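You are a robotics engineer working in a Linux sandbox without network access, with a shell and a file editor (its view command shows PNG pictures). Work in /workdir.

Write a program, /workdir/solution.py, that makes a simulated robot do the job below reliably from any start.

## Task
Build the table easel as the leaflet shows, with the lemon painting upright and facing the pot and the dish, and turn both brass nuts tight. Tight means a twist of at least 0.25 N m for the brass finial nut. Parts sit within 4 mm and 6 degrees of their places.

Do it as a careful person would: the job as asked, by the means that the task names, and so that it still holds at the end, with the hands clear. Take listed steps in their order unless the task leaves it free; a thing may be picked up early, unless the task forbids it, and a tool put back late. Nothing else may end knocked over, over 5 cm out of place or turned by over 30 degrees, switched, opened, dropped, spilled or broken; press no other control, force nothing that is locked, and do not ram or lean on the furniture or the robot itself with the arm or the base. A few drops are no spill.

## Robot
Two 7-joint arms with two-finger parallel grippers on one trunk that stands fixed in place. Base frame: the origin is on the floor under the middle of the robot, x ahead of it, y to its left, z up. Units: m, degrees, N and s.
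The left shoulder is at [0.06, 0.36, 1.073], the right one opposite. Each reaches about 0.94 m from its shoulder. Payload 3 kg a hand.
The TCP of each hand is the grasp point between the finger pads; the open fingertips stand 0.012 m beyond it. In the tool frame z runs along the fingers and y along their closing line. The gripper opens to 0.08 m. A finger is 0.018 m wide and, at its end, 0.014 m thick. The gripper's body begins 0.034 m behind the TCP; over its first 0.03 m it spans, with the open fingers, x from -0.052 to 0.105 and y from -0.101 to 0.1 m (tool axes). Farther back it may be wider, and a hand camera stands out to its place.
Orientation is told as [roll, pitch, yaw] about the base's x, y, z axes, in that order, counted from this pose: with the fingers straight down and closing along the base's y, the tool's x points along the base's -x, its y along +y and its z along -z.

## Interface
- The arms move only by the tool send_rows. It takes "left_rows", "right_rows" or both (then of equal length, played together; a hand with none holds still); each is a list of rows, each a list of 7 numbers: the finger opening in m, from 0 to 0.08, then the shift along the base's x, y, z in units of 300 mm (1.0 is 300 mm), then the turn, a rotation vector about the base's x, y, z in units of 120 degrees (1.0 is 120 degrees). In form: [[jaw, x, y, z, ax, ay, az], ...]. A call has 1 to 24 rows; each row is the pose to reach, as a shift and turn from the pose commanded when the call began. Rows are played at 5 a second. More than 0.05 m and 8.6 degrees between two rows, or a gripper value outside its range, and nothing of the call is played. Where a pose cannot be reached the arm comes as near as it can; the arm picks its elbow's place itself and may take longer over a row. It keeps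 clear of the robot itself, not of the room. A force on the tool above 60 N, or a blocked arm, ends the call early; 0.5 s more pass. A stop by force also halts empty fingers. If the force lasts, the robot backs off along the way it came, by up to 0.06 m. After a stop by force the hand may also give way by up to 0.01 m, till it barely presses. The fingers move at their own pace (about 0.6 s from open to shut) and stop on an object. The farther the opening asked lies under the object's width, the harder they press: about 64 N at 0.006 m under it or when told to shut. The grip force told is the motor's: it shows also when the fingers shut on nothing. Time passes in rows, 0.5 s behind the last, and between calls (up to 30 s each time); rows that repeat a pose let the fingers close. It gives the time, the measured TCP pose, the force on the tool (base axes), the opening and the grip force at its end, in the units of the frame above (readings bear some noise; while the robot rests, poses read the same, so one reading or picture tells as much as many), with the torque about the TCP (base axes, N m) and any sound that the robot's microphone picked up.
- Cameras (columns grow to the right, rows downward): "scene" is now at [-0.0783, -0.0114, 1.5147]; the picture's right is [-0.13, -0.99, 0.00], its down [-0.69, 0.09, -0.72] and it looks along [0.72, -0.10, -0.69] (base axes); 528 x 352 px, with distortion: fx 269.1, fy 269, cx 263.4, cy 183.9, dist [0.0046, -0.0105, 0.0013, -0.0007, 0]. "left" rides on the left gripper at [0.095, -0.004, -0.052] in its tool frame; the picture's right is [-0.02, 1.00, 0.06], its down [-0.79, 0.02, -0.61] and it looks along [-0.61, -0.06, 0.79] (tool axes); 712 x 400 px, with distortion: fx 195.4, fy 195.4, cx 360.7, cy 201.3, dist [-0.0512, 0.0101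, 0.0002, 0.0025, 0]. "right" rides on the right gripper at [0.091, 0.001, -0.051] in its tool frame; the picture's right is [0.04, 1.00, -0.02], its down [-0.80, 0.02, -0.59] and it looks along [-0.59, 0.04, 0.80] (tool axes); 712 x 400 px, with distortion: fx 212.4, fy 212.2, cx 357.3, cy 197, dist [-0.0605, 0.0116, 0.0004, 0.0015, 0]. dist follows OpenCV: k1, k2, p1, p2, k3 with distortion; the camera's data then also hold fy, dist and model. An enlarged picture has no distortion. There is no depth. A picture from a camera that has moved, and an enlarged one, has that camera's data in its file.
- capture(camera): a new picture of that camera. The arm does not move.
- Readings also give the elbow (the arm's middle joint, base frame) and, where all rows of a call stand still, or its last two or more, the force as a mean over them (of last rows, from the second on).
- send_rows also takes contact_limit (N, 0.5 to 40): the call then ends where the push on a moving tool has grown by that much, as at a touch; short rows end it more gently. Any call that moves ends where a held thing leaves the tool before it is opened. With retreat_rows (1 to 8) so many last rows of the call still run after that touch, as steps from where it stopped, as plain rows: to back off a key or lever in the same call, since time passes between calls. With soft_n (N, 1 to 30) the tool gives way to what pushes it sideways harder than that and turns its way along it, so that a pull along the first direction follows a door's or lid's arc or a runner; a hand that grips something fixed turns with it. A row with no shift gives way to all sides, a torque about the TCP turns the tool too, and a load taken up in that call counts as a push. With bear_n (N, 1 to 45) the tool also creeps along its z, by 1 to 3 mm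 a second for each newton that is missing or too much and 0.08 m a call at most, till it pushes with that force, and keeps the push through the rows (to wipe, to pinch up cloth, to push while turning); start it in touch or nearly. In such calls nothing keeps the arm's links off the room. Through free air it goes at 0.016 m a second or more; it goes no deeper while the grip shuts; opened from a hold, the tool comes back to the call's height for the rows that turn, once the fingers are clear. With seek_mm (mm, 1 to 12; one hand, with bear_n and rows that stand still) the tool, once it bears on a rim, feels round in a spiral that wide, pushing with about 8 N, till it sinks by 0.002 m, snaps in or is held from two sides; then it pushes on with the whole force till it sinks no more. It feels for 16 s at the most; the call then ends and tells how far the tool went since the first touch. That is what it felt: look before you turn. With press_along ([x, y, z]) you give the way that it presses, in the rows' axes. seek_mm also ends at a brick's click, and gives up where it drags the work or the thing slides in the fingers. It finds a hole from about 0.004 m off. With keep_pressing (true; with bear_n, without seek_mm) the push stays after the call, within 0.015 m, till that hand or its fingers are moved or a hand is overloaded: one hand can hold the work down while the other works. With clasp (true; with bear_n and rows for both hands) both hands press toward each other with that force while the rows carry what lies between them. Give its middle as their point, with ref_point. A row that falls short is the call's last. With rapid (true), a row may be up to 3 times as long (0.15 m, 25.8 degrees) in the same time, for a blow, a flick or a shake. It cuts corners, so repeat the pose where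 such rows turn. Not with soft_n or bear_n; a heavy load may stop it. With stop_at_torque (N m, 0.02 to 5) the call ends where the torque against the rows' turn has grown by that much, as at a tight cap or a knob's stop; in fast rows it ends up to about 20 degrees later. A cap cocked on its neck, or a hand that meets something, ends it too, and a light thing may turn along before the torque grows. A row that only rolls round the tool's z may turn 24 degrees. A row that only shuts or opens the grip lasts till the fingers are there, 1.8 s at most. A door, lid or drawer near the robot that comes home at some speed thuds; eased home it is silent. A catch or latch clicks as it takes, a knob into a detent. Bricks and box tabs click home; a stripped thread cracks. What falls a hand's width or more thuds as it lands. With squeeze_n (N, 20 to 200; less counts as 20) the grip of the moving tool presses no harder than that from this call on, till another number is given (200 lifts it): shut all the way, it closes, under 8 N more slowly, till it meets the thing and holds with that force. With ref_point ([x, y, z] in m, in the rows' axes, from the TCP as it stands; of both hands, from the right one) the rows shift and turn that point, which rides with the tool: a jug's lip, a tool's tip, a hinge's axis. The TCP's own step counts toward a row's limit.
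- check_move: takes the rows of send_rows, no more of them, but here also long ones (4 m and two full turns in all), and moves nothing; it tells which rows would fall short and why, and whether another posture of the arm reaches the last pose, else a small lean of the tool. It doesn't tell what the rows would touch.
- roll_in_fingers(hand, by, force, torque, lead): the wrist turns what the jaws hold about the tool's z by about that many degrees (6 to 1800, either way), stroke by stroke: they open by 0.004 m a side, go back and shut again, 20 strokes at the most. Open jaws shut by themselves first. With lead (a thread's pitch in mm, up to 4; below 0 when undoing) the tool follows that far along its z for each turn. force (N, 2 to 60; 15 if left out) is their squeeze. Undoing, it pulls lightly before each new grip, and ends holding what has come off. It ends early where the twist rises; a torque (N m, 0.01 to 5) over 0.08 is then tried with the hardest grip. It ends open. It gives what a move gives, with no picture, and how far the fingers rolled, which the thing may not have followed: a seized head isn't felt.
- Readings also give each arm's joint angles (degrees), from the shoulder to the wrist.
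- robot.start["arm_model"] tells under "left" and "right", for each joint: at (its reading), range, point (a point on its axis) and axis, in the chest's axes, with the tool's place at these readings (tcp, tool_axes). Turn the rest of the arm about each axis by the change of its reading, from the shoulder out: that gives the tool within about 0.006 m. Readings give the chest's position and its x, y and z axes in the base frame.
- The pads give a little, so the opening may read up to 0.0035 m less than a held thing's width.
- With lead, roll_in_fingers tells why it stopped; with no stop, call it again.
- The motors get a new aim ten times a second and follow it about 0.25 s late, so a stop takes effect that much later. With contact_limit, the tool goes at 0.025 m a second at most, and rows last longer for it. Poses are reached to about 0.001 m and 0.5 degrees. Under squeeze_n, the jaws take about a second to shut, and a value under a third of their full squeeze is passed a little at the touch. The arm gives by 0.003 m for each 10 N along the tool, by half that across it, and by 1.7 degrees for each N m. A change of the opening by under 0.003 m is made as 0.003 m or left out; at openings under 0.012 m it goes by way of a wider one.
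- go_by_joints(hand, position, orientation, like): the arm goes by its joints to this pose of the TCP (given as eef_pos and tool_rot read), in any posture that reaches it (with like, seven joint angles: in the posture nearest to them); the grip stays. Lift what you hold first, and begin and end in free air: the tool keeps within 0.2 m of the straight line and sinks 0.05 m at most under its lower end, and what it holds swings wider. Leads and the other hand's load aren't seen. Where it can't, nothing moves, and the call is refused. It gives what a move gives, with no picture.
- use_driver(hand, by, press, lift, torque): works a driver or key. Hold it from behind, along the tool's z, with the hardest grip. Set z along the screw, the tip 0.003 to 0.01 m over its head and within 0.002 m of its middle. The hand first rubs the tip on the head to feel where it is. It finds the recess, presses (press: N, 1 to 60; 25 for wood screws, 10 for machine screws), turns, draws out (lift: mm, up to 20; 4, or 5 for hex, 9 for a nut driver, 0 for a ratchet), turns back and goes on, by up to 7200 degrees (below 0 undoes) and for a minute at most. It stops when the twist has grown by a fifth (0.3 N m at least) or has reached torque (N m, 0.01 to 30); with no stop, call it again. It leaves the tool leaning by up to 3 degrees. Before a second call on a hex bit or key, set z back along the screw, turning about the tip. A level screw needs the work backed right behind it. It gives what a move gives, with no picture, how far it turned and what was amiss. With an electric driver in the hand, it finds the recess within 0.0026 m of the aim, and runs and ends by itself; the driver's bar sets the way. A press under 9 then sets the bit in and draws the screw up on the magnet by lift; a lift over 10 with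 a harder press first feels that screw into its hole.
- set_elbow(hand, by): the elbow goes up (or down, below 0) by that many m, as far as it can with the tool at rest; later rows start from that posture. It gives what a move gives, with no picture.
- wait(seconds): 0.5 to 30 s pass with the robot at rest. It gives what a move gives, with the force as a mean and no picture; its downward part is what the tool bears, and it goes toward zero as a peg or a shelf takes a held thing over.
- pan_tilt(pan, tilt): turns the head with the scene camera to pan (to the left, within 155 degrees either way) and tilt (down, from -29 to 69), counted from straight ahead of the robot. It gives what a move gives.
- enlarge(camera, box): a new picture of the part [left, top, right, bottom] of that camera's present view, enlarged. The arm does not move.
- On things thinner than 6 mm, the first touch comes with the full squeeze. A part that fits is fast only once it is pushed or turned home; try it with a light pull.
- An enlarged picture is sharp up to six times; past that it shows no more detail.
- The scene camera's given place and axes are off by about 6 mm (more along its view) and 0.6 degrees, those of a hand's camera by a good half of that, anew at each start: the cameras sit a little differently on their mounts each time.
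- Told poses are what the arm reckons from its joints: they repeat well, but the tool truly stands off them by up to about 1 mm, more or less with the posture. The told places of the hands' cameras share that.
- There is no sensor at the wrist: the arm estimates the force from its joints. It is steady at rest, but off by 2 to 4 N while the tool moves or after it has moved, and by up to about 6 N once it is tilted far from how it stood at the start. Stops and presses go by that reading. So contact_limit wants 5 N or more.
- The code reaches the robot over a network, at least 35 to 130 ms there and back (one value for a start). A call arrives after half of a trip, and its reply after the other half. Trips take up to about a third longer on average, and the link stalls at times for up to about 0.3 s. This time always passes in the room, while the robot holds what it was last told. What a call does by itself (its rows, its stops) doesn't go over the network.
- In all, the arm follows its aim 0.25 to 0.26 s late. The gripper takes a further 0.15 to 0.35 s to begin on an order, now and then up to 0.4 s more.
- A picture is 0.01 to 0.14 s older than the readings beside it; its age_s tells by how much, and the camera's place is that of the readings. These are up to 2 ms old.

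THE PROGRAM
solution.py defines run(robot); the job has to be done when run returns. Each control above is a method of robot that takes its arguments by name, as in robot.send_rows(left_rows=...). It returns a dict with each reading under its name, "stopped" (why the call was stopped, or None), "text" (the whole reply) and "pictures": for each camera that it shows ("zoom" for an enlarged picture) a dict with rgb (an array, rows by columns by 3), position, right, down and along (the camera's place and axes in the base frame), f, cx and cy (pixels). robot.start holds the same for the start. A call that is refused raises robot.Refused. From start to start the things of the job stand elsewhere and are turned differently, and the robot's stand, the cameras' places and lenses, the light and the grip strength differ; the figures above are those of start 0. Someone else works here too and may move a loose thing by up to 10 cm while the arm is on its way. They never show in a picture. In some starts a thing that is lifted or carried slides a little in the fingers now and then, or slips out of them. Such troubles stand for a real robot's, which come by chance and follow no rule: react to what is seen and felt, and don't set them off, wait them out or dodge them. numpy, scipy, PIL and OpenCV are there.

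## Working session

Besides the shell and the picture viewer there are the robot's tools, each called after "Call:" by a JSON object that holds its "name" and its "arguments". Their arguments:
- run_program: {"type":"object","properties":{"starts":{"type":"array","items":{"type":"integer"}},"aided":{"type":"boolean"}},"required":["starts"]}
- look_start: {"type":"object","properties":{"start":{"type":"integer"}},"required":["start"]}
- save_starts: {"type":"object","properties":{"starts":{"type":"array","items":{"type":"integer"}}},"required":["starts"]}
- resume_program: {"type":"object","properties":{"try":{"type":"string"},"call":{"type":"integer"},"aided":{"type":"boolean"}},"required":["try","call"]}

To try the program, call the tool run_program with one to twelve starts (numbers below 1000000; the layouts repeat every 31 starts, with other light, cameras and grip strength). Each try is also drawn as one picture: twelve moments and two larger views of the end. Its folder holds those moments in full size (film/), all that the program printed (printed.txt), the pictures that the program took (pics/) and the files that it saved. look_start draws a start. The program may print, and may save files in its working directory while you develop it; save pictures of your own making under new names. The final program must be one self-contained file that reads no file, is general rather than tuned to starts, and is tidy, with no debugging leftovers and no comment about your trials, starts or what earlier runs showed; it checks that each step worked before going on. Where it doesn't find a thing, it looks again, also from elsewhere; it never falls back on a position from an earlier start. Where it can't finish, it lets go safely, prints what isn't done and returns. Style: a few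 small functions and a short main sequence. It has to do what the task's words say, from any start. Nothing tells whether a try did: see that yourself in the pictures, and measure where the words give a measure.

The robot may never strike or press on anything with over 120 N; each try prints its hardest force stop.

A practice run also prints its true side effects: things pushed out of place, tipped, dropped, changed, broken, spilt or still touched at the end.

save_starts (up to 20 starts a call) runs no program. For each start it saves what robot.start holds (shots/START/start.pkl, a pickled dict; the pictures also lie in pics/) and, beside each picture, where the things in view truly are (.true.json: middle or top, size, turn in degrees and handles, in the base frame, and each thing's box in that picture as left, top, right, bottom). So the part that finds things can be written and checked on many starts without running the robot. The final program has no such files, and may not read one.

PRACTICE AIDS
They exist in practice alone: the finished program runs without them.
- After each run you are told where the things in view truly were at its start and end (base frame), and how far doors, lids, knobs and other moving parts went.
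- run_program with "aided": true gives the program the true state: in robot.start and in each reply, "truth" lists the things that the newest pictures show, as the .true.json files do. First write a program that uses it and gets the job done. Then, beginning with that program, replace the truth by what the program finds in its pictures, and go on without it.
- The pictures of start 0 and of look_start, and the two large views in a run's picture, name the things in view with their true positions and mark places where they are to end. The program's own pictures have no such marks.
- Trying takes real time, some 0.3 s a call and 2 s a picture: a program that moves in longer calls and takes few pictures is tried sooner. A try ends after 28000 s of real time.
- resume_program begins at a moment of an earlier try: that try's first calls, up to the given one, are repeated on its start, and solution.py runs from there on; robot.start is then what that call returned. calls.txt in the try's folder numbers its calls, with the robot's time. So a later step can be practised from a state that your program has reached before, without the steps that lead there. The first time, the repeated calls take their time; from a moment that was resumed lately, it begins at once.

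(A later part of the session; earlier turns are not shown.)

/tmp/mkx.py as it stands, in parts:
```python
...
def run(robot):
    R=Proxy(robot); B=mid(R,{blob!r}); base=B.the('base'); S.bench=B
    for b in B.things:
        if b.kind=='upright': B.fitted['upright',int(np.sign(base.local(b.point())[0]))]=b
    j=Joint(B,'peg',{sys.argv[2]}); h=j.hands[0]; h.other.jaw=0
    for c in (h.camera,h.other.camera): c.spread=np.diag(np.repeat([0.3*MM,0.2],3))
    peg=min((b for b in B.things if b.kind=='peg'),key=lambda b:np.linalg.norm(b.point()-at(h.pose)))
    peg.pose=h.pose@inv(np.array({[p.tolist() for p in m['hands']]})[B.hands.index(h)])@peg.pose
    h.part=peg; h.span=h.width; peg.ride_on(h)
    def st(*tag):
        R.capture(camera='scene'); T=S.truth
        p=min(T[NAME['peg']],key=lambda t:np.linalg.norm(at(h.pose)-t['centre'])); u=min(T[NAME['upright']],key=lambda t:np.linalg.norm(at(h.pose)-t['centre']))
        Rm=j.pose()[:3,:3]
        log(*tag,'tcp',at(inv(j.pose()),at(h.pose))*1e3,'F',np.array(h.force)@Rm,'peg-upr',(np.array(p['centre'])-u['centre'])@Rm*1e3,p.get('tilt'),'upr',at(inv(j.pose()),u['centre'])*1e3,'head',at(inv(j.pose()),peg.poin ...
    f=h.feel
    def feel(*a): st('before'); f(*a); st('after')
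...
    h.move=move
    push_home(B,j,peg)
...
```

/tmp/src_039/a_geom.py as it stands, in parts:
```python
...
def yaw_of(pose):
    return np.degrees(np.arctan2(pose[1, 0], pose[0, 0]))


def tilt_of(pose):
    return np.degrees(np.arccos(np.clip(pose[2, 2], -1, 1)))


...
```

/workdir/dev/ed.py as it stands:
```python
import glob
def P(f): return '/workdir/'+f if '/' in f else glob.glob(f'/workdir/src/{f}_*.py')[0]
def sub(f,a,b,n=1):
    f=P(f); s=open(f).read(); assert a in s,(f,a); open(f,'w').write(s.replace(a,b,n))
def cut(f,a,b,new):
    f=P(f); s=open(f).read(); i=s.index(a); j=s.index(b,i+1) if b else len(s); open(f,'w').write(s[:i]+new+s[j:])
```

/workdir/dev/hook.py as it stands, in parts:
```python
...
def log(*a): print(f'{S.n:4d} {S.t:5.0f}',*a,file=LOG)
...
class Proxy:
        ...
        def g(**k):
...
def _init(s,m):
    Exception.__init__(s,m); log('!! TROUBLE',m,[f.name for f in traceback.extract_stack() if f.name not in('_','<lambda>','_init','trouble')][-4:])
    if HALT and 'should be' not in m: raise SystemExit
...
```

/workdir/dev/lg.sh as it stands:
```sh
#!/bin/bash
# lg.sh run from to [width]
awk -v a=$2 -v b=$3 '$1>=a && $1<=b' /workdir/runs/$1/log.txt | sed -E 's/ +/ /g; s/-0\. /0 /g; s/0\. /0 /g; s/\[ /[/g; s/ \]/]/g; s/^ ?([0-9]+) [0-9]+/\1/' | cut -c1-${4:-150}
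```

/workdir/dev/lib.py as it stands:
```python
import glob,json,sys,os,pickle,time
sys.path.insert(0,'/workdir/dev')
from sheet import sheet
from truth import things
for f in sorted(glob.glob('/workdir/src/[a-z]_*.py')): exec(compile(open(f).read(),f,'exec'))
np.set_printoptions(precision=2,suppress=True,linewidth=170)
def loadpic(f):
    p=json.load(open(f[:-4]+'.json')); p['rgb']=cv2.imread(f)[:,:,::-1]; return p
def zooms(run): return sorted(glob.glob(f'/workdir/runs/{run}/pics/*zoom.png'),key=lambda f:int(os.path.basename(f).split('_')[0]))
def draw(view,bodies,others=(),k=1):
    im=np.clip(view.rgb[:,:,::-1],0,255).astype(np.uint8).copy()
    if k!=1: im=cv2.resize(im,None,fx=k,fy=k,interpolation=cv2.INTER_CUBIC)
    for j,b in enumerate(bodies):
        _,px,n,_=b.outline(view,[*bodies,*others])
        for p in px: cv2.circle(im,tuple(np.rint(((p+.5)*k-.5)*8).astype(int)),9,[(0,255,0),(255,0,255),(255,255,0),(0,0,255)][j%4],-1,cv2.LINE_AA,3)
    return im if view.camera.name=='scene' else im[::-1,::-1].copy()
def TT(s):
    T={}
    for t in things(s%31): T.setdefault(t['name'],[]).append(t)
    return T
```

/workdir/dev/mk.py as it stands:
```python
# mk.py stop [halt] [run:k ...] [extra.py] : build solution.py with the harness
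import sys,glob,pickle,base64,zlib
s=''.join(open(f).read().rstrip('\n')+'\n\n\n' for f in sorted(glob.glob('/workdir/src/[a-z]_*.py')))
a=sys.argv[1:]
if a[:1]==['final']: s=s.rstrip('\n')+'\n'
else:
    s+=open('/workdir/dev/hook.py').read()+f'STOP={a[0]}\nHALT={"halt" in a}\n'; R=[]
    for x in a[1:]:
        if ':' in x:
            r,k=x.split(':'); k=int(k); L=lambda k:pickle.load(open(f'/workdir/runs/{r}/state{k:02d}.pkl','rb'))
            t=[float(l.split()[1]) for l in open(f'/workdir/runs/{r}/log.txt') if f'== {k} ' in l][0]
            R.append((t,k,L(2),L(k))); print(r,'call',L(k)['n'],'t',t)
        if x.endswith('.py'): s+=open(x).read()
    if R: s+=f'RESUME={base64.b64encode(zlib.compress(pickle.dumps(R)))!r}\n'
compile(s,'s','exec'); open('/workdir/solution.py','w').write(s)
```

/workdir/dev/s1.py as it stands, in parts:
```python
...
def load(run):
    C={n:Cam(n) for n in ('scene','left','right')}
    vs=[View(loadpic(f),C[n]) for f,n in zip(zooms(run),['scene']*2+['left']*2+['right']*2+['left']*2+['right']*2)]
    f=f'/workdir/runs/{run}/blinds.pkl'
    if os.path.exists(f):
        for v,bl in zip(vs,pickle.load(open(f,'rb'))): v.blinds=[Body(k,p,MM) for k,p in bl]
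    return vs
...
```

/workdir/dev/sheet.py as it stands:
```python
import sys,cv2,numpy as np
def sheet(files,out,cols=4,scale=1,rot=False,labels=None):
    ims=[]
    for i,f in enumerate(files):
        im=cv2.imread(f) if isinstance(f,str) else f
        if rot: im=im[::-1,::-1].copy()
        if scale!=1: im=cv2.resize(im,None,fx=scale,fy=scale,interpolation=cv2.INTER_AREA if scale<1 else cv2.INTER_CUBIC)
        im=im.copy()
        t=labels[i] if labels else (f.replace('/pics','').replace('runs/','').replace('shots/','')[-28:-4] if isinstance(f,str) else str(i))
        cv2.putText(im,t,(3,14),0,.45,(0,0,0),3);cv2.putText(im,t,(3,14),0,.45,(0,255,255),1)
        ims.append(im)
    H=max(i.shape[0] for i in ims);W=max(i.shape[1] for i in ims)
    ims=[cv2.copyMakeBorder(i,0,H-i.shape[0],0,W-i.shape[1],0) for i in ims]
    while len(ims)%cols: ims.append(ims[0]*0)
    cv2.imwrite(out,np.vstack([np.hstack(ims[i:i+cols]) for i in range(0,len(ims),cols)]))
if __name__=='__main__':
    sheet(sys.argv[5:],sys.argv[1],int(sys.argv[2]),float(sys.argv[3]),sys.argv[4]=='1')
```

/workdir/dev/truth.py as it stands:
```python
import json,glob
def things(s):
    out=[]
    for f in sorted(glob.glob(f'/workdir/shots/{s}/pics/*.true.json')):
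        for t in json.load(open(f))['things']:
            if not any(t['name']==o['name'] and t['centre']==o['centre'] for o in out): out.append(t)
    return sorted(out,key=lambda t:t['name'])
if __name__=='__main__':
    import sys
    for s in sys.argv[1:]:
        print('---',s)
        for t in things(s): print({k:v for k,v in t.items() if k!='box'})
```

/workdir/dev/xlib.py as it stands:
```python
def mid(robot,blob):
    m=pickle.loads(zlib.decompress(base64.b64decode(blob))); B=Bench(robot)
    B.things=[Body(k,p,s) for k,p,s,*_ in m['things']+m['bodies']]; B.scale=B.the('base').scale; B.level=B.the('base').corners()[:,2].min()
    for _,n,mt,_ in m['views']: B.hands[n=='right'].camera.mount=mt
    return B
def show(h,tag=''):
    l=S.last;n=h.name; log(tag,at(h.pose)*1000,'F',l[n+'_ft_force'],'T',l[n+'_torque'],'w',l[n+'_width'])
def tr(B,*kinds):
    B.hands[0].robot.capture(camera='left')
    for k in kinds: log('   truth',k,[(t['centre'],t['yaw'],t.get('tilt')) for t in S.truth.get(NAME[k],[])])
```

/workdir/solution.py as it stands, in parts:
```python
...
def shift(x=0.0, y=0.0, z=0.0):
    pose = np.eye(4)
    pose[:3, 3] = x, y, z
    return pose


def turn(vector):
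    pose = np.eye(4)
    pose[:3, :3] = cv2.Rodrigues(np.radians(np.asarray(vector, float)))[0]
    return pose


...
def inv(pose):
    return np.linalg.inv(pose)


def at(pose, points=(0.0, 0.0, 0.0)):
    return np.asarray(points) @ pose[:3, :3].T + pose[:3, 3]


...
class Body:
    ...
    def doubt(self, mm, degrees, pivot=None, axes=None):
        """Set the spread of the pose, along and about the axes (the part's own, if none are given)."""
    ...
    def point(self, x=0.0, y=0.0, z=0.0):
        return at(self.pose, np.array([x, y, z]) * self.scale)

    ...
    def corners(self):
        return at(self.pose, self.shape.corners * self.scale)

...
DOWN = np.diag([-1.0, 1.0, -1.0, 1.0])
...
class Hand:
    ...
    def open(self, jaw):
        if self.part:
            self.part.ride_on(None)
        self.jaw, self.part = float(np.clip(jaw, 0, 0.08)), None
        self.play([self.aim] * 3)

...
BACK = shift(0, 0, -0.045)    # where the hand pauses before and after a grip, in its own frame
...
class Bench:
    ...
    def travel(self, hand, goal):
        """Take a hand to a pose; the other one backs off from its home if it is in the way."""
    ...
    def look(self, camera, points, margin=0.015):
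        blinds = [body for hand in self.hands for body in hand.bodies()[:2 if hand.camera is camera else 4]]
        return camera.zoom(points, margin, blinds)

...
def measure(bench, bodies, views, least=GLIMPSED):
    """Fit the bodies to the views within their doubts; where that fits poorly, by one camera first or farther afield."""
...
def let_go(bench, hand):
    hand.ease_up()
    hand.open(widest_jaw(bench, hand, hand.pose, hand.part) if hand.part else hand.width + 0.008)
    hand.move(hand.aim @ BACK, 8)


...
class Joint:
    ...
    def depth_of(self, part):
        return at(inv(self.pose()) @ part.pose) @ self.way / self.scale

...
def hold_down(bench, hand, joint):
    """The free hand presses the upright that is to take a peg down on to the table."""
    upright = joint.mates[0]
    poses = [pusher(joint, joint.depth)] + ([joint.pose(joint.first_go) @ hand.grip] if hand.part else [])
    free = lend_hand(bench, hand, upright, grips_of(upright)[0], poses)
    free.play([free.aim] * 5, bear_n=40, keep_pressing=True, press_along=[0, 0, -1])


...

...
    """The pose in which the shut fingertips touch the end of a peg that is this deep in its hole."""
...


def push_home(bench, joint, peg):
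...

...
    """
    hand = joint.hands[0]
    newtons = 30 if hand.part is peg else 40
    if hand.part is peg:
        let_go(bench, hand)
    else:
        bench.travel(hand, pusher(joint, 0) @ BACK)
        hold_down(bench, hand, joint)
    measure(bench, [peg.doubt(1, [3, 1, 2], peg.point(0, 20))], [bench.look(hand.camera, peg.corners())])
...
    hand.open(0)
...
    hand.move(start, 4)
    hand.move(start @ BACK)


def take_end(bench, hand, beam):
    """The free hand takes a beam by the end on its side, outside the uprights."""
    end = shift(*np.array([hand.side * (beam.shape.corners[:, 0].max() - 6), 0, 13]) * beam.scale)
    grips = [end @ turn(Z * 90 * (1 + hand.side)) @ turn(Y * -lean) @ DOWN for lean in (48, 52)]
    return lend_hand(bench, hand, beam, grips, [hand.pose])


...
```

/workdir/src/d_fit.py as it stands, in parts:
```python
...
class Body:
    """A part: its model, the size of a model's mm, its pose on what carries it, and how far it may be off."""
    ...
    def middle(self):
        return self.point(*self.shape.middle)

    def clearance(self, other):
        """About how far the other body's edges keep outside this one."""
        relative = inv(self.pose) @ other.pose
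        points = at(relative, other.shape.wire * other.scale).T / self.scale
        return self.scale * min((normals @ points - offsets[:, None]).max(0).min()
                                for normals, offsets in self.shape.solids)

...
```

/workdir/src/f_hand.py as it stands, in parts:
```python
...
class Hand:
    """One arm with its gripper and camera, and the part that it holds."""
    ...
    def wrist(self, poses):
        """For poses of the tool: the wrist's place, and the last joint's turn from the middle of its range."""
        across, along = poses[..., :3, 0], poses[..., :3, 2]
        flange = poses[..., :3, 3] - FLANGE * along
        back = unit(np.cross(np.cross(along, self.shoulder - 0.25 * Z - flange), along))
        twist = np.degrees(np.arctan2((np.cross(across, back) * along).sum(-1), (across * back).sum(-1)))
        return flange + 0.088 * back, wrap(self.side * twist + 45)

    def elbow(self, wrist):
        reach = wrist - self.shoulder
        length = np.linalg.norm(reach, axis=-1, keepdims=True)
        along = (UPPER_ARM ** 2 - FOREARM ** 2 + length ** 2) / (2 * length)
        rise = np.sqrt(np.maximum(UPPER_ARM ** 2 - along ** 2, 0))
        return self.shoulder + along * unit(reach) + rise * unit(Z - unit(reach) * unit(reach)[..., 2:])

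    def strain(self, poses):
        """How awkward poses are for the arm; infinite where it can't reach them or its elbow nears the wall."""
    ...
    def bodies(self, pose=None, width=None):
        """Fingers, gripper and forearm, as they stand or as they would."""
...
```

```bash
cd /workdir/dev && python - <<'E'
from ed import *
cut('j','def pusher(joint, depth, sag=0):','def take_end','''def pusher(joint, depth, offset=0):
    """The pose in which the shut fingertips touch the end of a peg that is this deep in its hole."""
    return joint.pose(depth - 22, 1.3 * Z + offset) @ turn(Z * 90) @ turn(Y * -35) @ DOWN @ shift(0.008, 0, -0.01)


def push_home(bench, joint, peg):
    """Let go of a peg that has entered its hole; lift its drooping end with the fingertips and push it in.

    The push aims a little upward, since the arm sags under it. It is harder if the peg has stuck before.
    """
    hand = joint.hands[0]
    newtons = 30 if hand.part is peg else 40
    if hand.part is peg:
        let_go(bench, hand)
    else:
        bench.travel(hand, pusher(joint, 0) @ BACK)
        hold_down(bench, hand, joint)
    measure(bench, [peg.doubt(1, [3, 1, 2], peg.point(0, 20))], [bench.look(hand.camera, peg.corners())])
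    depth, droop = joint.depth_of(peg), at(inv(joint.pose()), peg.point(0, -22)) * [1, 0, 1] / joint.scale
    start = pusher(joint, 0, droop)
    hand.open(0)
    for pose, pace in ((start @ BACK, 15), (start, 8), (pusher(joint, depth + 1, droop), 3), (pusher(joint, depth + 4), 2)):
        hand.move(pose, pace)
    hand.feel(pusher(joint, joint.depth + 0.75 * newtons, 0.14 * newtons * Z), newtons)
    hand.move(start, 4)
    hand.move(start @ BACK)


''')
E
sed -i "s/    h.feel=feel/    h.feel=feel; mv=h.move\n    def move(*a): mv(*a); st('move')\n    h.move=move/" /tmp/mkx.py
python mk.py 99; (cat xlib.py; python /tmp/mkx.py 047_start186/m0508b -1) >> ../solution.py
```

```text
(no output)
```

Call:
{"name": "resume_program", "arguments": {"try": "047_start186", "call": 511, "aided": true}}

```text
start 186: the program ran to its end; ended at 738 s after 24 calls; force stops 0; side effects: easel post is still touched; picture: runs/052_start186/film.png
truly, at the start (base frame, m): easel base middle [0.781, -0.079, 0.754], turned -114.0 degrees; easel upright middle [0.887, -0.3, 0.848], turned 57.0 degrees; easel brace middle [0.841, -0.27, 0.784], turned -123.0 degrees; ledge peg middle [0.591, -0.129, 0.745], turned -94.0 degrees; easel upright middle [0.858, -0.344, 0.848], turned 57.0 degrees; easel brace middle [0.812, -0.314, 0.784], turned -123.0 degrees; ledge peg middle [0.537, -0.359, 0.745], turned -154.0 degrees; easel ledge middle [0.815, 0.162, 0.749], turned -16.0 degrees; lemon painting middle [0.662, 0.169, 0.787], turned 48.0 degrees; dark clamp bar middle [0.797, 0.069, 0.749], turned -32.0 degrees; easel head rail middle [0.781, 0.276, 0.748], turned -20.0 degrees; blue water pot middle [0.702, -0.323, 0.76], turned 7.0 degrees; white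 paint dish middle [0.76, -0.418, 0.75], turned -19.0 degrees; brass finial nut middle [0.699, -0.442, 0.748], turned -61.0 degrees; brass finial nut middle [0.657, -0.199, 0.748], turned -44.0 degrees; slotted block middle [0.662, 0.169, 0.751], turned -132.0 degrees
truly, at the end (base frame, m): easel base middle [0.643, -0.022, 0.754], turned -105.0 degrees; easel upright middle [0.647, -0.096, 0.848], turned -104.0 degrees; easel brace middle [0.68, -0.105, 0.78], turned -106.0 degrees; ledge peg middle [0.597, -0.282, 0.745], turned -60.0 degrees; easel upright middle [0.685, 0.039, 0.848], turned 76.0 degrees; easel brace middle [0.717, 0.03, 0.78], turned -105.0 degrees; ledge peg middle [0.68, 0.041, 0.815], turned -105.0 degrees; easel ledge middle [0.815, 0.162, 0.749], turned -16.0 degrees; lemon painting middle [0.662, 0.169, 0.787], turned 48.0 degrees; dark clamp bar middle [0.797, 0.069, 0.749], turned -32.0 degrees; easel head rail middle [0.781, 0.276, 0.748], turned -20.0 degrees; blue water pot middle [0.702, -0.323, 0.76], turned 7.0 degrees; white paint dish middle [0.76, -0.418, 0.75], turned -19.0 degrees; brass finial nut middle [0.699, -0.442, 0.748], turned -61.0 degrees; brass finial nut middle [0.541, -0.22, 0.748], turned -42.0 degrees; slotted block middle [0.662, 0.169, 0.751], turned -132.0 degrees
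```

```bash
cd /workdir && r=$(ls runs | tail -1); echo $r; dev/lg.sh $r 0 999 190; cd dev; python mk.py 99; (cat xlib.py; python /tmp/mkx.py 047_start186/m0658b 1) >> ../solution.py
```

```text
052_start186
7 move tcp [-1.8 -35.2 42.7] F [0.4 0.8 1.7] peg-upr [0.2 -24.7 -36.] 6 upr [-0.8 34.6 33.7] head [-2. -12.2 -2.9]
8 meas | peg [-3. 0.9 1.7 -2.6 -4.9 0.9] a86T[-2. 1.9 1.3]t6
11 move tcp [-1.7 -58.8 37.8] F [0.7 0.7 2.2] peg-upr [0.2 -24.7 -36.] 6 upr [-0.8 34.6 33.7] head [-1.8 -15.3 -3.1]
13 move tcp [-1.7 -32.7 1.7] F [0.3 -1.5 1.5] peg-upr [0.2 -24.7 -36.] 6 upr [-0.8 34.6 33.7] head [-1.8 -15.3 -3.1]
15 move tcp [-2.3 -28.4 0.4] F [0.2 -4.6 1.9] peg-upr [0.2 -24.7 -36.] 6 upr [-0.8 34.6 33.7] head [-1.8 -15.3 -3.1]
17 move tcp [-2. -28.5 3.7] F [0.2 -10 0.6] peg-upr [0.2 -24.7 -36.] 6 upr [-0.8 34.6 33.7] head [-1.8 -15.3 -3.1]
18 before tcp [-2. -28.5 3.7] F [0.2 -10 0.6] peg-upr [0.2 -24.7 -36.] 6 upr [-0.8 34.6 33.7] head [-1.8 -15.3 -3.1]
19 feel right False short [15.3 -11.6 0.3] F [-33.2, 7.4, 2.0]
20 after tcp [-7.4 -4.6 8.5] F [1.2 -34. 2.] peg-upr [-0.4 -6.3 -34.] 3 upr [-0.9 38.8 33.7] head [-1.8 -15.3 -3.1]
22 move tcp [-1.5 -32.3 1.8] F [1.2 3.1 0.8] peg-upr [-0.7 -5.3 -33.] 3 upr [-0.6 37.8 32.7] head [-1.8 -15.3 -3.1]
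24 move tcp [-1.1 -58.7 38.] F [-1.1 2.2 -0.7] peg-upr [-0.7 -5.3 -33.] 3 upr [-0.6 37.8 32.7] head [-1.8 -15.3 -3.1]
```

Call:
{"name": "resume_program", "arguments": {"try": "047_start186", "call": 662, "aided": true}}

```text
start 186: the program ran to its end; ended at 966 s after 24 calls; force stops 0; side effects: easel post is still touched; picture: runs/053_start186/film.png
truly, at the start (base frame, m): easel base middle [0.781, -0.079, 0.754], turned -114.0 degrees; easel upright middle [0.887, -0.3, 0.848], turned 57.0 degrees; easel brace middle [0.841, -0.27, 0.784], turned -123.0 degrees; ledge peg middle [0.591, -0.129, 0.745], turned -94.0 degrees; easel upright middle [0.858, -0.344, 0.848], turned 57.0 degrees; easel brace middle [0.812, -0.314, 0.784], turned -123.0 degrees; ledge peg middle [0.537, -0.359, 0.745], turned -154.0 degrees; easel ledge middle [0.815, 0.162, 0.749], turned -16.0 degrees; lemon painting middle [0.662, 0.169, 0.787], turned 48.0 degrees; dark clamp bar middle [0.797, 0.069, 0.749], turned -32.0 degrees; easel head rail middle [0.781, 0.276, 0.748], turned -20.0 degrees; blue water pot middle [0.702, -0.323, 0.76], turned 7.0 degrees; white paint dish middle [0.76, -0.418, 0.75], turned -19.0 degrees; brass finial nut middle [0.699, -0.442, 0.748], turned -61.0 degrees; brass finial nut middle [0.657, -0.199, 0.748], turned -44.0 degrees; slotted block middle [0.662, 0.169, 0.751], turned -132.0 degrees
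truly, at the end (base frame, m): easel base middle [0.65, -0.025, 0.754], turned -103.0 degrees; easel upright middle [0.655, -0.098, 0.849], turned -103.0 degrees; easel brace middle [0.69, -0.107, 0.78], turned -103.0 degrees; ledge peg middle [0.651, -0.097, 0.815], turned -103.0 degrees; easel upright middle [0.689, 0.038, 0.848], turned 77.0 degrees; easel brace middle [0.722, 0.03, 0.78], turned -103.0 degrees; ledge peg middle [0.665, 0.044, 0.812], turned -103.0 degrees; easel ledge middle [0.815, 0.162, 0.749], turned -16.0 degrees; lemon painting middle [0.662, 0.169, 0.787], turned 48.0 degrees; dark clamp bar middle [0.797, 0.069, 0.749], turned -32.0 degrees; easel head rail middle [0.781, 0.276, 0.748], turned -20.0 degrees; blue water pot middle [0.702, -0.323, 0.76], turned 7.0 degrees; white paint dish middle [0.76, -0.418, 0.75], turned -19.0 degrees; brass finial nut middle [0.699, -0.442, 0.748], turned -61.0 degrees; brass finial nut middle [0.541, -0.22, 0.748], turned -42.0 degrees; slotted block middle [0.662, 0.169, 0.751], turned -132.0 degrees
```

```bash
cd /workdir && r=$(ls runs | tail -1); echo $r; dev/lg.sh $r 0 999 190
```

```text
053_start186
7 move tcp [-2.4 -19.8 49.1] F [-0.4 -1.3 -1.2] peg-upr [-1.1 -23.1 -35.] 2 upr [0.4 35.9 33.6] head [-0.4 -10.6 -1.5]
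8 meas | peg [-1.6 0.6 1.1 -0.6 -1.6 -0.5] a92T[-2.3 -0.1 0.8]t2
11 move tcp [-2.1 -51.3 41.] F [1.6 -1.7 0.6] peg-upr [-1.1 -23.1 -35.] 2 upr [0.4 35.9 33.6] head [-0.7 -12.2 -1.]
13 move tcp [-2. -25.4 3.9] F [1. -0.8 1.8] peg-upr [-1.1 -23.1 -35.] 2 upr [0.4 35.9 33.6] head [-0.7 -12.2 -1.]
15 move tcp [0.3 -24.4 1.3] F [0.6 -20.9 0.5] peg-upr [-0.2 -22.8 -35.] 2 upr [0.4 35.9 33.6] head [-0.7 -12.2 -1.]
17 move tcp [0.7 -21.6 3.] F [0.8 -20.4 -0.2] peg-upr [0.5 -21.6 -34.] 1 upr [0.2 36.8 33.6] head [-0.7 -12.2 -1.]
18 before tcp [0.7 -21.6 3.] F [0.8 -20.4 -0.2] peg-upr [0.3 -20.6 -34.] 2 upr [0.2 36.8 33.6] head [-0.7 -12.2 -1.]
19 feel left False short [9.8 1.9 4.] F [-44.6, 9.4, -0.1]
20 after tcp [4.4 4.1 4.8] F [2.3 -45.5 -0.1] peg-upr [0.3 -5.1 -33.] 0 upr [0.8 46.3 32.6] head [-0.7 -12.2 -1.]
22 move tcp [-1.4 -25.6 4.7] F [0.6 1.7 -1.3] peg-upr [0.1 -4.1 -34.] 2 upr [0.3 44.1 33.6] head [-0.7 -12.2 -1.]
24 move tcp [-1.2 -51.3 41.2] F [0.8 -0.2 -1.1] peg-upr [0.1 -4.1 -34.] 2 upr [0.3 44.1 33.6] head [-0.7 -12.2 -1.]
```

```bash
cd /workdir/dev && python - <<'E'
from ed import *
sub('j','newtons = 30 if hand.part is peg else 40','newtons = 22 if hand.part is peg else 32')
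sub('j','joint.depth + 0.75 * newtons, 0.14 * newtons * Z)','joint.depth + newtons, 0.18 * newtons * Z)')
E
python mk.py 99; cat dry.py | head -90; cat par.sh
```

```text
import lib
from lib import *
from s1 import NAME
class R0:
    def __init__(s,st): s.start=st
    def capture(s,camera): return s.start
    def pan_tilt(s,**k): pass
CHECK=True; OUT=[]; ROWS=[0]
def play(h,poses,**k):
    p0=h.aim
    if not len(poses): return
    for p in poses:
        assert apart(p0,p,50,8.6)<1,(step_to(p0,p)); p0=p
        w,t=h.wrist(p)
        if np.linalg.norm(w-h.shoulder)>.715 or abs(t)>164: OUT.append('!reach'); break
    if CHECK:
        hit={f'!{a.kind[:2]}-{o.kind}' for p in [*poses[::3],poses[-1]] for a in h.bodies(p,h.width)[2:] for o in B.besides(h.part) if not(h.part and o.carrier is h.part) and a.nears(o,0.001)}
        OUT.extend(x for x in hit if x not in OUT[-3:])
    ROWS[0]+=len(poses)+3; h.pose=h.aim=poses[-1]
    if not h.part: h.width=h.jaw
Hand.play=play
def swing(h,p): ROWS[0]+=7; h.pose=h.aim=p
Hand.swing=swing
lib.sight=lambda *a:None
def shows(b,p,j,play=0): p.ride_on(None); p.pose=j.pose(j.depth); return True
lib.shows_up=shows
def feel(h,goal,newtons=7):
    if newtons==6: h.play([shift(0,0,-.0015)@h.aim]); return True
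    if h.part:
        low=h.part.copy(goal@inv(h.grip)).corners()[:,2].min()-B.level
        if low<0: h.play(between(h.aim,shift(0,0,-low)@goal,2,2)); return True
    h.play(between(h.aim,goal,2,2)); return False
Hand.feel=feel
def shut_on(h,part,width):
    h.jaw=0;h.width=width;h.part=part;part.ride_on(h); g=h.grip
    OUT.append(f"{h.name[0].upper()}{part.kind[:2]}{tilt_of(g@DOWN):.0f}")
Hand.shut_on=shut_on
Bench.look=lambda *a:None
lib.measure=lambda *a:None
def review(b):
    b.go_home()
lib.review=review
lib.FINISHES['nut']=lambda b,j,n:take_end(b,j.hands[0],b.fitted['clamp',0])
ti=lib.try_in
lib.try_in=lambda h,j,c:advance(h,j,17,22) if j.kind=='peg' else ti(h,j,c)
lib.entry_depth=lambda h,j:0
def world(s):
    T=TT(s); sc=T['easel base'][0]['size'][0]/210; z=T['easel base'][0]['centre'][2]-13*sc; B=[Body('table',shift(.5,-.48,z),MM)]
    for k,n in NAME.items():
        for t in T.get(n,[]):
            b=Body(k,upright_at(t['centre'],t['yaw']),sc); b.pose=b.frame(*-b.shape.middle); b.pose[2,3]=z+sc*{'base':26,'upright':5,'brace':30,'peg':4,'painting':4}.get(k,0); B.append(b)
    U=[b for b in B if b.kind=='upright']; d=U[0].point()-U[1].point(); d*=-np.sign(d[1]); p=(U[0].point()+U[1].point())/2; p[2]=z
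    B.append(Body('rack',upright_at(p,np.degrees(np.arctan2(d[1],d[0])))@shift(0,-33*sc),sc))
    B.append(Body('stand',[b for b in B if b.kind=='painting'][0].frame(0,0,-4),sc))
    B[0].pose[1,3]=min(-.33,min(b.point()[1] for b in B[1:])-.075); B[0].pose[0,3]=min(.55,min(b.point()[0] for b in B[1:])-.045)
    B.append(Body('leaflet',B[0].frame(430,600)@turn(-Z*90),MM))
    return B,sc,z
def survey(b):
    global B; B=b; b.things,b.scale,b.level=world(S)
lib.survey=survey
po=lib.post_observer
def post(b,h,j,d):
    po(b,h,j,d); o=h.other
    if apart(o.aim,o.home,1,1)<1: OUT.append('(noobs)')
lib.post_observer=post
rt=lib.route
def why(hand,pose,obst,arm):
    bs=hand.bodies(pose,max(hand.width,hand.jaw))+([hand.part.copy(pose@inv(hand.grip))] if hand.part else [])
    return coordinates(hand,pose).round(2),float(hand.strain(pose)),[(a.kind,o.kind) for a in bs for o in [*obst,*arm] if a.nears(o,0)]
def travel(b,hand,goal,tr=Bench.travel):
    try: tr(b,hand,goal)
    except Trouble: OUT.append(str([why(hand,p,b.besides(hand.part),hand.other.bodies()) for p in (hand.aim,shift(0,0,.025)@hand.aim,goal,shift(0,0,.05)@goal,shift(0,0,.1)@goal)])); raise
Bench.travel=travel
def attempt(b,step,*a):
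    try:
        if step is not survey: review(b)
        step(b,*a)
        if step is lib.slide_base: p=b.the('base').pose; OUT.append(f'[{p[0,3]:.2f} {p[1,3]:.2f} {yaw_of(p):.0f}]')
    except Trouble as e: OUT.append(f'FAIL {step.__name__} {a if step is fit else ""} {e}'); raise StopIteration
lib.attempt=attempt
st=pickle.load(open(f'/workdir/shots/0/start.pkl','rb'))
if __name__=='__main__':
  for S in map(int,sys.argv[1:]):
    OUT.clear(); ROWS[0]=0; t0=time.time()
    try: lib.run(R0(st))
    except StopIteration: pass
    print(S,f'{time.time()-t0:.0f}s {ROWS[0]/5:.0f}',*OUT,flush=True)
#!/bin/bash
# par.sh script args... : split args over two processes
export OMP_NUM_THREADS=1 OPENBLAS_NUM_THREADS=1; s=$1; shift; A=(); B=(); i=0
for x in "$@"; do if ((i++%2)); then B+=($x); else A+=($x); fi; done
timeout 560 python $s ${A[@]} > /tmp/a.txt 2>&1 & timeout 560 python $s ${B[@]} > /tmp/b.txt 2>&1; wait; cat /tmp/a.txt /tmp/b.txt | grep -v '^ *[~^]*$'
```

```bash
cd /workdir/dev && grep -n "newtons = 22" ../src/j_joint.py && ./par.sh dry.py $(seq 0 15) > /tmp/dryA.txt; awk '{s=$1" "$2" "$3; for(i=4;i<=NF;i++) if($i ~ /pa[0-9]|!|FAIL|noobs/) s=s" "$i; print s, NF}' /tmp/dryA.txt | tr '\n' ';'; grep FAIL /tmp/dryA.txt | cut -c1-900
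```

```text
277:    newtons = 22 if hand.part is peg else 32
0 41s 1285 !gr-upright Lpa0 42;2 40s 1149 !gr-upright !gr-upright Lpa10 40;4 44s 1151 !gr-upright !gr-upright Lpa0 41;6 62s 1250 !gr-pot !gr-upright !gr-upright Lpa0 44;8 38s 1185 !gr-upright !gr-upright Lpa0 41;10 50s 1342 !gr-upright !gr-upright Lpa10 47;12 56s 1289 !gr-upright !gr-peg !gr-upright Lpa0 46;14 65s 1254 !gr-upright !gr-upright Lpa0 43;1 41s 1212 !gr-upright !gr-upright Lpa0 42;3 43s 1237 !gr-upright !gr-upright Lpa10 43;5 56s 1212 !gr-upright !gr-upright Lpa0 41;7 67s 1244 !gr-upright !gr-upright Lpa0 43;9 37s 1136 !gr-upright !gr-upright Lpa0 41;11 60s 1175 !gr-upright !gr-upright !gr-upright Lpa5 42;13 37s 1191 !gr-upright !gr-upright Lpa0 41;15 35s 1082 !gr-upright !gr-upright Lpa0 38;
```

```bash
cd /workdir/dev && ./par.sh dry.py $(seq 16 30) > /tmp/dryB.txt; awk '{s=$1" "$2" "$3; for(i=4;i<=NF;i++) if($i ~ /pa[0-9]|!|FAIL|noobs/) s=s" "$i; print s, NF}' /tmp/dryB.txt | tr '\n' ';'; grep FAIL /tmp/dryB.txt | cut -c1-900
```

```text
16 46s 1304 !fo-upright !gr-upright !gr-upright Lpa10 47;18 37s 1243 !gr-upright !gr-upright Lpa0 42;20 40s 1181 !gr-pot !fo-upright !gr-upright !gr-upright Lpa0 43;22 32s 1072 !gr-upright !gr-upright Lpa0 38;24 47s 1345 !gr-rack !gr-upright !gr-upright Lpa0 47;26 79s 1280 !gr-upright !gr-upright Lpa0 44;28 39s 1267 !gr-upright !gr-upright Lpa0 43;30 47s 1122 !gr-upright !gr-upright Lpa0 40;17 43s 1205 !gr-upright !gr-upright Lpa0 41;19 41s 1243 !gr-upright !gr-upright Lpa0 43;21 50s 1307 !gr-upright !gr-upright Lpa10 43;23 41s 1193 !gr-upright !gr-upright Lpa0 41;25 41s 1281 !gr-upright !gr-upright Lpa0 43;27 39s 1245 !gr-upright Lpa0 42;29 49s 1194 !gr-upright !gr-rack !gr-upright !gr-upright Lpa0 43;
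```

```bash
cd /workdir/dev && python - <<'E'
s=open('dry.py').read()
if 'extract_stack' not in s:
    s=s.replace("OUT.extend(x for x in hit if x not in OUT[-3:])","import traceback; wh='@'+'/'.join(f.name for f in traceback.extract_stack()[-5:-1]); OUT.extend(x+wh for x in hit if x+wh not in OUT[-3:])")
    s=s.replace("{tilt_of(g@DOWN):.0f}\")","{tilt_of(g@DOWN):.0f}\"+(f'z{g[2,3]/part.scale:.0f}x{g[0,3]/part.scale:.0f}' if part.kind=='painting' else ''))")
    open('dry.py','w').write(s)
E
./par.sh dry.py 6 12 16 20 24 29 2 11 | awk '{s=$1; for(i=4;i<=NF;i++) if($i ~ /pa[0-9]|!|FAIL|noobs/ && $i !~ /gr-upright.*push_home.feel/) s=s" "$i; print s}'
```

```text
6 !gr-pot@<lambda>/try_in/advance/feel !gr-pot@attempt/fit/let_go/open !gr-upright@fit/push_home/move/follow !gr-upright@set_in/<lambda>/advance/feel !gr-upright@fit/push_home/let_go/open !gr-upright@fit/push_home/move/follow Lpa0z73x-15
16 !fo-upright@<lambda>/try_in/advance/feel !fo-upright@attempt/fit/let_go/open !gr-upright@fit/push_home/move/follow !gr-upright@hold_down/lend_hand/close_in/feel !gr-upright@fit/push_home/move/follow !gr-upright@attempt/fit/let_go/open Lpa10z73x-0
24 !gr-rack@<lambda>/try_in/advance/feel !gr-rack@attempt/fit/let_go/open !gr-upright@set_in/<lambda>/advance/feel !gr-upright@fit/push_home/let_go/open !gr-upright@fit/push_home/move/follow !gr-upright@set_in/<lambda>/advance/feel !gr-upright@fit/push_home/let_go/open !gr-upright@fit/push_home/move/follow Lpa0z73x-15
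2 !gr-upright@hold_down/lend_hand/close_in/feel !gr-upright@fit/push_home/move/follow !gr-upright@attempt/fit/let_go/open !gr-upright@fit/push_home/move/follow Lpa10z73x-0
12 !gr-upright@set_in/<lambda>/advance/feel !gr-upright@fit/push_home/let_go/open !gr-upright@fit/push_home/move/follow !gr-peg@fetch/lift/move/follow !gr-upright@fit/push_home/move/follow Lpa0z73x15
20 !gr-pot@<lambda>/try_in/advance/feel !fo-upright@<lambda>/try_in/advance/feel !gr-pot@attempt/fit/let_go/open !fo-upright@attempt/fit/let_go/open !gr-upright@set_in/<lambda>/advance/feel !gr-upright@fit/push_home/let_go/open !gr-upright@fit/push_home/move/follow !gr-upright@fit/push_home/move/follow Lpa0z73x-15
29 !gr-upright@lift/take/close_in/feel !gr-upright@attempt/fit/let_go/open !gr-rack@<lambda>/try_in/advance/feel !gr-rack@attempt/fit/let_go/open !gr-upright@hold_down/lend_hand/close_in/feel !gr-upright@set_in/<lambda>/advance/feel !gr-upright@fit/push_home/let_go/open !gr-upright@fit/push_home/move/follow !gr-upright@attempt/fit/let_go/open !gr-upright@hold_down/lend_hand/close_in/feel !gr-upright@set_in/<lambda>/advance/feel !gr-upright@fit/push_home/let_go/open !gr-upright@fit/push_home/move/follow !gr-upright@attempt/fit/let_go/open Lpa0z73x-15
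11 !gr-upright@lift/take/close_in/feel !gr-upright@attempt/fit/let_go/open !gr-upright@hold_down/lend_hand/close_in/feel !gr-upright@set_in/<lambda>/advance/feel !gr-upright@fit/push_home/let_go/open !gr-upright@fit/push_home/move/follow !gr-upright@attempt/fit/let_go/open !gr-upright@hold_down/lend_hand/close_in/feel !gr-upright@set_in/<lambda>/advance/feel !gr-upright@fit/push_home/let_go/open !gr-upright@fit/push_home/move/follow !gr-upright@attempt/fit/let_go/open Lpa5z73x15
```

```bash
cd /workdir && grep -h -i "force on\|above 60\|by force\|overload" runs/04[5-7]_*/log.txt | sed -E 's/ +/ /g' | cut -c1-260; python - <<'E'
import pickle,numpy as np
for r,a,b in (('047_start182',132,141),('047_start182',430,436),('045_start139',94,99)):
  f=open(f'runs/{r}/arm.pkl','rb'); print(r)
  while 1:
    try: n,o=pickle.load(f)
    except EOFError: break
    if a<=n<=b:
        h='left' if o['left_eef_pos'][2]<o['right_eef_pos'][2] else 'right'
        print(n,h[0],o[h+'_eef_pos'],o[h+'_tool_rot'],o[h+'_ft_force'],o[h+'_torque'],o[h+'_width'],[l for l in o['text'].split('\n') if l.startswith('hardest')])
E
```

```text
 96 131 > send_rows stopped in row 5 (left hand): the force on the tool passed its limit at 60 N (the readings are from after the stop)
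 139 211 > send_rows stopped in row 1 (left hand): the force on the tool passed its limit at 60 N (the readings are from after the stop)
 435 603 > send_rows stopped in row 1 (left hand): the force on the tool passed its limit at 60 N (the readings are from after the stop)
047_start182
132 l [0.7039, 0.0063, 0.8207] [-0.1, 0.1, -26.9] [1.0, -1.5, -0.5] [0.15, 0.0, 0.13] 0.0363 []
133 l [0.7043, 0.0066, 0.7751] [-0.1, 0.1, -26.9] [0.3, -1.4, -0.7] [0.22, -0.06, 0.09] 0.0363 []
134 l [0.7044, 0.0064, 0.7728] [-0.1, 0.1, -26.8] [0.3, 0.4, -0.4] [0.09, -0.04, 0.28] 0.0363 []
135 l [0.7045, 0.0065, 0.7728] [-0.1, 0.1, -26.8] [-0.3, 0.1, 0.2] [0.11, -0.08, 0.22] 0.0363 []
136 l [0.7044, 0.0066, 0.7728] [-0.1, 0.0, -26.9] [-0.5, -0.5, -2.3] [-0.15, -0.22, 0.06] 0.0153 []
137 l [0.5886, -0.006, 0.7736] [0.2, 0.5, -53.1] [2.0, -0.1, -5.7] [0.47, 0.36, 0.09] 0.0153 []
138 l [0.5889, -0.0058, 0.7725] [0.2, 0.0, -53.1] [0.3, -0.6, 1.5] [-0.14, 0.15, 0.03] 0.0153 []
139 l [0.5889, -0.0062, 0.773] [0.3, 0.1, -52.9] [0.9, 0.9, -0.3] [-0.15, -0.11, 0.17] 0.0294 []
140 l [0.5881, -0.0064, 0.8181] [0.3, 0.1, -52.9] [0.1, -1.3, -1.1] [0.21, -0.18, 0.21] 0.0363 []
141 l [0.585, 0.02, 0.8456] [0.3, 0.1, -48.8] [-1.6, 0.4, -1.1] [-0.1, -0.28, 0.04] 0.0363 []
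047_start182
430 l [0.5992, 0.0118, 0.7727] [0.0, 0.0, -53.6] [0.2, -0.3, -0.4] [0.08, 0.09, 0.11] 0.0372 ['hardest press of base, trunk or arm so far: 54 N']
431 l [0.5992, 0.0118, 0.7727] [0.0, 0.0, -53.6] [-0.5, -0.8, -0.1] [0.14, -0.04, 0.24] 0.0372 ['hardest press of base, trunk or arm so far: 54 N']
432 l [0.5988, 0.0114, 0.7729] [0.0, 0.0, -53.9] [-2.0, -2.8, 0.1] [0.31, -0.24, -0.06] 0.0153 ['hardest press of base, trunk or arm so far: 54 N']
433 l [0.587, 0.0043, 0.7739] [0.1, 0.7, -27.8] [1.6, -1.1, -7.6] [0.35, 0.41, 0.12] 0.0153 ['hardest press of base, trunk or arm so far: 54 N']
434 l [0.5848, -0.0031, 0.7728] [0.2, 0.4, -13.0] [-0.3, -0.5, -0.2] [0.1, 0.09, 0.24] 0.0153 ['hardest press of base, trunk or arm so far: 54 N']
435 l [0.5843, -0.0038, 0.7734] [0.1, 0.4, -13.1] [-0.2, 2.3, 2.0] [0.2, -0.13, 0.18] 0.0327 ['hardest press of base, trunk or arm so far: 54 N']
436 l [0.5841, -0.0036, 0.8178] [0.1, 0.3, -13.1] [0.6, -1.5, -0.2] [0.15, 0.02, -0.11] 0.0363 ['hardest press of base, trunk or arm so far: 54 N']
045_start139Traceback (most recent call last):
  File "<stdin>", line 9, in <module>
KeyError: 'text'
```

```bash
cd /workdir && python - <<'E'
import pickle,numpy as np,glob
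for d in sorted(glob.glob('runs/04[67]_*')):
  f=open(d+'/arm.pkl','rb'); last=None; prev=None
  H=[(int(l.split()[0]),' '.join(l.split()[4:7])) for l in open(d+'/log.txt') if ' == ' in l]
  print(d[5:],end=': ')
  while 1:
    try: n,o=pickle.load(f)
    except EOFError: break
    t=[l for l in o.get('text','').split('\n') if l.startswith('hardest')]
    if t and t!=last:
        last=t; print('\n   ',n,[h for k,h in H if k<n][-1],t[0][-6:],'L',o['left_eef_pos'],o['left_width'],'R',o['right_eef_pos'],o['right_width'],end='')
  print()
E
grep -l "hardest" runs/*/printed.txt runs/*/log.txt 2>/dev/null | head
```

```text
046_start148: 
046_start149: 
046_start150: 
046_start151: 
046_start152: 
046_start153: 
046_start154: 
047_start179: 
047_start180: 
047_start181: 
047_start182: 
    301 fit brace -1 : 47 N L [0.5386, 0.3297, 1.1805] 0.0795 R [0.718, -0.2044, 0.7795] 0.0315
    302 fit brace -1 : 54 N L [0.5386, 0.3296, 1.1805] 0.0795 R [0.7185, -0.2051, 0.7807] 0.0108
047_start183: 
047_start184: 
047_start185: 
047_start186: 
runs/004_start2/printed.txt
runs/025_start16/log.txt
```

```bash
cd /workdir && dev/lg.sh 047_start182 255 312 220; grep -h "hardest" runs/004_start2/printed.txt runs/025_start16/log.txt | head -4 | cut -c1-200; grep -c "hardest press" runs/045_start136/solution.py runs/044*/solution.py runs/04[0-3]*/solution.py 2>/dev/null | cut -d/ -f2- | tr '\n' ' ' | cut -c1-600; python - <<'E'
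import pickle,numpy as np
f=open('/workdir/runs/047_start182/arm.pkl','rb')
while 1:
    try: n,o=pickle.load(f)
    except EOFError: break
    if 297<=n<=304: h='right'; print(n,o[h+'_eef_pos'],o[h+'_tool_rot'],o[h+'_ft_force'],o[h+'_joint angles'],o[h+'_elbow'])
E
```

```text
267 put_aside brace
275 meas | bra [-1.5 -1. 0 0 0 -1.] a99T[-0.1 0.6 0.4]t0
277 feel right False short [-0.2 -0.7 -0.3] F [0.9, 0.3, -0.4]
278 grip right brace 11.7/11.8 [-0.6 -11.9 33.2] [166.4 -2.1 -9.7 0] 57.7
289 meas | bra [1.1 -0.1 -0.2 -0.5 -0.7 -0.3] a92,89T[0.9 0.2 -0.1]t0
292 feel right True short [-0.8 -0.5 -15.] F [-0.1, 1.0, -0.1]
299 meas | bra [-1.6 -0.7 0 0 0 0.3] a96T[0.3 -0.2 0.8]t0
301 > send_rows the right forearm leant on something, up to 47 N
301 feel right False short [-5.5 0.2 -10.7] F [-0.4, 1.6, -1.3]
302 > send_rows the right forearm leant on something, up to 54 N
302 grip right brace 10.8/11.8 [-3.9 3.1 30.2] [30.4 15.1 -27.2 0] 58.2
303 > send_rows the right forearm leant on something, up to 42 N
stops so far: 1, the hardest at 100 N
stops so far: 1, the hardest at 100 N
stops so far: 1, the hardest at 100 N
 283   456    > send_rows the right forearm leant on something, up to 69 N | hardest press of base, trunk or arm so far: 69 N | stopped in row 9 (right hand): the arm was blocked (forearm on something
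045_start136/solution.py:1 044_start125/solution.py:1 040_start129/solution.py:1 040_start132/solution.py:1 040_start133/solution.py:1 040_start134/solution.py:1 040_start135/solution.py:1 041_start125/solution.py:1 041_start126/solution.py:1 041_start128/solution.py:1 041_start129/solution.py:1 041_start132/solution.py:1 041_start133/solution.py:1 041_start134/solution.py:1 041_start135/solution.py:1 042_start125/solution.py:1 042_start126/solution.py:1 042_start129/solution.py:1 042_start134/solution.py:1 043_start129/solution.py:1 
297 [0.6944, -0.2151, 0.8479] [0.0, -30.2, 29.9] [0.2, 1.7, -1.0] [1.4, 32.5, 16.2, 119.7, 42.4, -0.2, -59.4] [0.2958, -0.3311, 1.297]
298 [0.6948, -0.2144, 0.808] [0.1, -30.1, 29.9] [-1.6, 0.2, -0.1] [-2.4, 38.9, 20.6, 117.5, 42.1, -4.7, -62.2] [0.32, -0.3421, 1.27]
300 [0.693, -0.2152, 0.8082] [0.2, -30.1, 30.5] [-0.9, 0.9, -0.8] [-3.3, 38.8, 21.4, 117.9, 41.9, -4.6, -62.8] [0.3189, -0.3447, 1.2711]
301 [0.718, -0.2044, 0.7795] [-0.3, -31.1, 30.6] [-0.4, 1.6, -1.3] [-1.0, 45.9, 19.8, 110.5, 40.0, -5.6, -62.0] [0.341, -0.337, 1.2371]
302 [0.7185, -0.2051, 0.7807] [-0.8, -31.1, 30.6] [0.2, 0.9, 3.4] [-0.3, 45.7, 19.2, 110.5, 40.1, -5.7, -61.7] [0.3409, -0.335, 1.238]
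303 [0.7132, -0.2041, 0.8086] [-0.2, -29.9, 30.5] [0.9, 1.6, -2.3] [2.6, 40.1, 15.7, 113.5, 40.2, -1.8, -58.8] [0.3229, -0.326, 1.263]
304 [0.712, -0.2044, 0.8884] [-0.2, -29.9, 30.5] [-1.5, 0.5, -1.5] [8.9, 28.6, 7.7, 117.5, 37.0, 6.5, -51.5] [0.279, -0.315, 1.311]
```

```bash
cd /workdir/dev && grep -h "leant on" ../runs/0[2-5]*/log.txt -H | cut -d/ -f3- | sed -E 's/ +/ /g' | cut -c1-110 | head -20; python - <<'E'
from lib import *
np.set_printoptions(precision=3,suppress=True,linewidth=200)
m=pickle.load(open('/workdir/runs/047_start182/m0299.pkl','rb'))
T=[Body(*t[:3]) for t in m['things']+m['bodies']]
class R0:
    def __init__(s,st): s.start=st
    def capture(s,camera): return s.start
h=Hand(R0(pickle.load(open('/workdir/shots/0/start.pkl','rb'))),'right')
p=shift(0.718,-0.2044,0.7795)@turn(Z*30.6)@turn(Y*-31.1)@DOWN
print('wrist',h.wrist(p),h.elbow(h.wrist(p)[0]),h.strain(p))
for o in T: print(o.kind,o.middle(),round(yaw_of(o.pose)),[round(1e3*min(a.clearance(o),o.clearance(a))) for a in h.bodies(p,.03)[2:]])
print({k:[t['centre'] for t in v] for k,v in m['truth'].items() if 'paint' in k or 'upr' in k})
E
```

```text
025_start16/log.txt: 282 454 > send_rows the right forearm leant on something, up to 8 N
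025_start16/log.txt: 283 456 > send_rows the right forearm leant on something, up to 69 N | hardest press of b
025_start16/log.txt: 284 458 > send_rows the right forearm leant on something, up to 7 N | hardest press of ba
036_start124/log.txt: 446 935 > send_rows the left forearm leant on something, up to 38 N | stopped in row 16 
036_start124/log.txt: 447 937 > send_rows the left forearm leant on something, up to 67 N | stopped in row 2 (
036_start124/log.txt: 448 939 > send_rows the left forearm leant on something, up to 43 N | stopped in row 2 (
036_start124/log.txt: 449 941 > send_rows the left forearm leant on something, up to 34 N | stopped in row 2 (
036_start124/log.txt: 450 943 > send_rows the left forearm leant on something, up to 67 N | stopped in row 2 (
036_start124/log.txt: 451 945 > send_rows the left forearm leant on something, up to 52 N | stopped in row 2 (
036_start124/log.txt: 452 946 > send_rows the left forearm leant on something, up to 68 N | stopped in row 2 (
036_start124/log.txt: 453 948 > send_rows the left forearm leant on something, up to 48 N | stopped in row 2 (
036_start130/log.txt: 214 397 > send_rows the right forearm leant on something, up to 19 N
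036_start130/log.txt: 215 398 > send_rows the right forearm leant on something, up to 19 N
036_start131/log.txt: 356 667 > send_rows the left forearm leant on something, up to 62 N | stopped in row 24 
036_start131/log.txt: 357 668 > send_rows the left forearm leant on something, up to 34 N | stopped in row 3 (
036_start131/log.txt: 358 670 > send_rows the left forearm leant on something, up to 44 N | stopped in row 3 (
036_start131/log.txt: 359 672 > send_rows the left forearm leant on something, up to 39 N | stopped in row 3 (
036_start131/log.txt: 360 674 > send_rows the left forearm leant on something, up to 47 N | stopped in row 3 (
036_start131/log.txt: 361 676 > send_rows the left forearm leant on something, up to 86 N | stopped in row 2 (
036_start131/log.txt: 362 677 > send_rows the left forearm leant on something, up to 101 N | stopped in row 2 
wrist (array([ 0.549, -0.268,  0.914]), np.float64(24.240626379476225)) [ 0.335 -0.308  1.241] 1.256912863554751
base [ 0.626 -0.05   0.754] -143 [26, 96]
table [0.472 0.173 1.229] -6 [27, 103]
leaflet [1.028 0.058 0.886] -96 [140, 320]
rack [ 0.869 -0.222  0.756] 77 [47, 176]
stand [0.652 0.246 0.751] 103 [271, 283]
painting [0.651 0.245 0.788] 103 [257, 263]
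ledge [0.774 0.137 0.75 ] 166 [163, 233]
clamp [0.794 0.207 0.749] 165 [214, 277]
rail [0.806 0.278 0.749] 172 [266, 321]
upright [ 0.583 -0.115  0.853] -143 [29, 5]
upright [ 0.7   -0.025  0.853] -143 [57, 91]
brace [ 0.852 -0.19   0.786] -103 [68, 183]
dish [ 0.679 -0.395  0.75 ] 1 [61, 106]
pot [ 0.664 -0.316  0.76 ] 23 [26, 83]
nut [ 0.545 -0.3    0.747] 1 [46, 103]
nut [ 0.54  -0.22   0.748] 90 [43, 106]
peg [ 0.54  -0.399  0.745] -90 [75, 101]
peg [ 0.761 -0.32   0.745] -60 [38, 120]
brace [ 0.721 -0.2    0.766] 120 [34, 121]
{'easel upright': [[0.582, -0.115, 0.853], [0.699, -0.026, 0.853]], 'lemon painting': [[0.652, 0.244, 0.788]], 'white paint dish': [[0.678, -0.395, 0.75]]}
```

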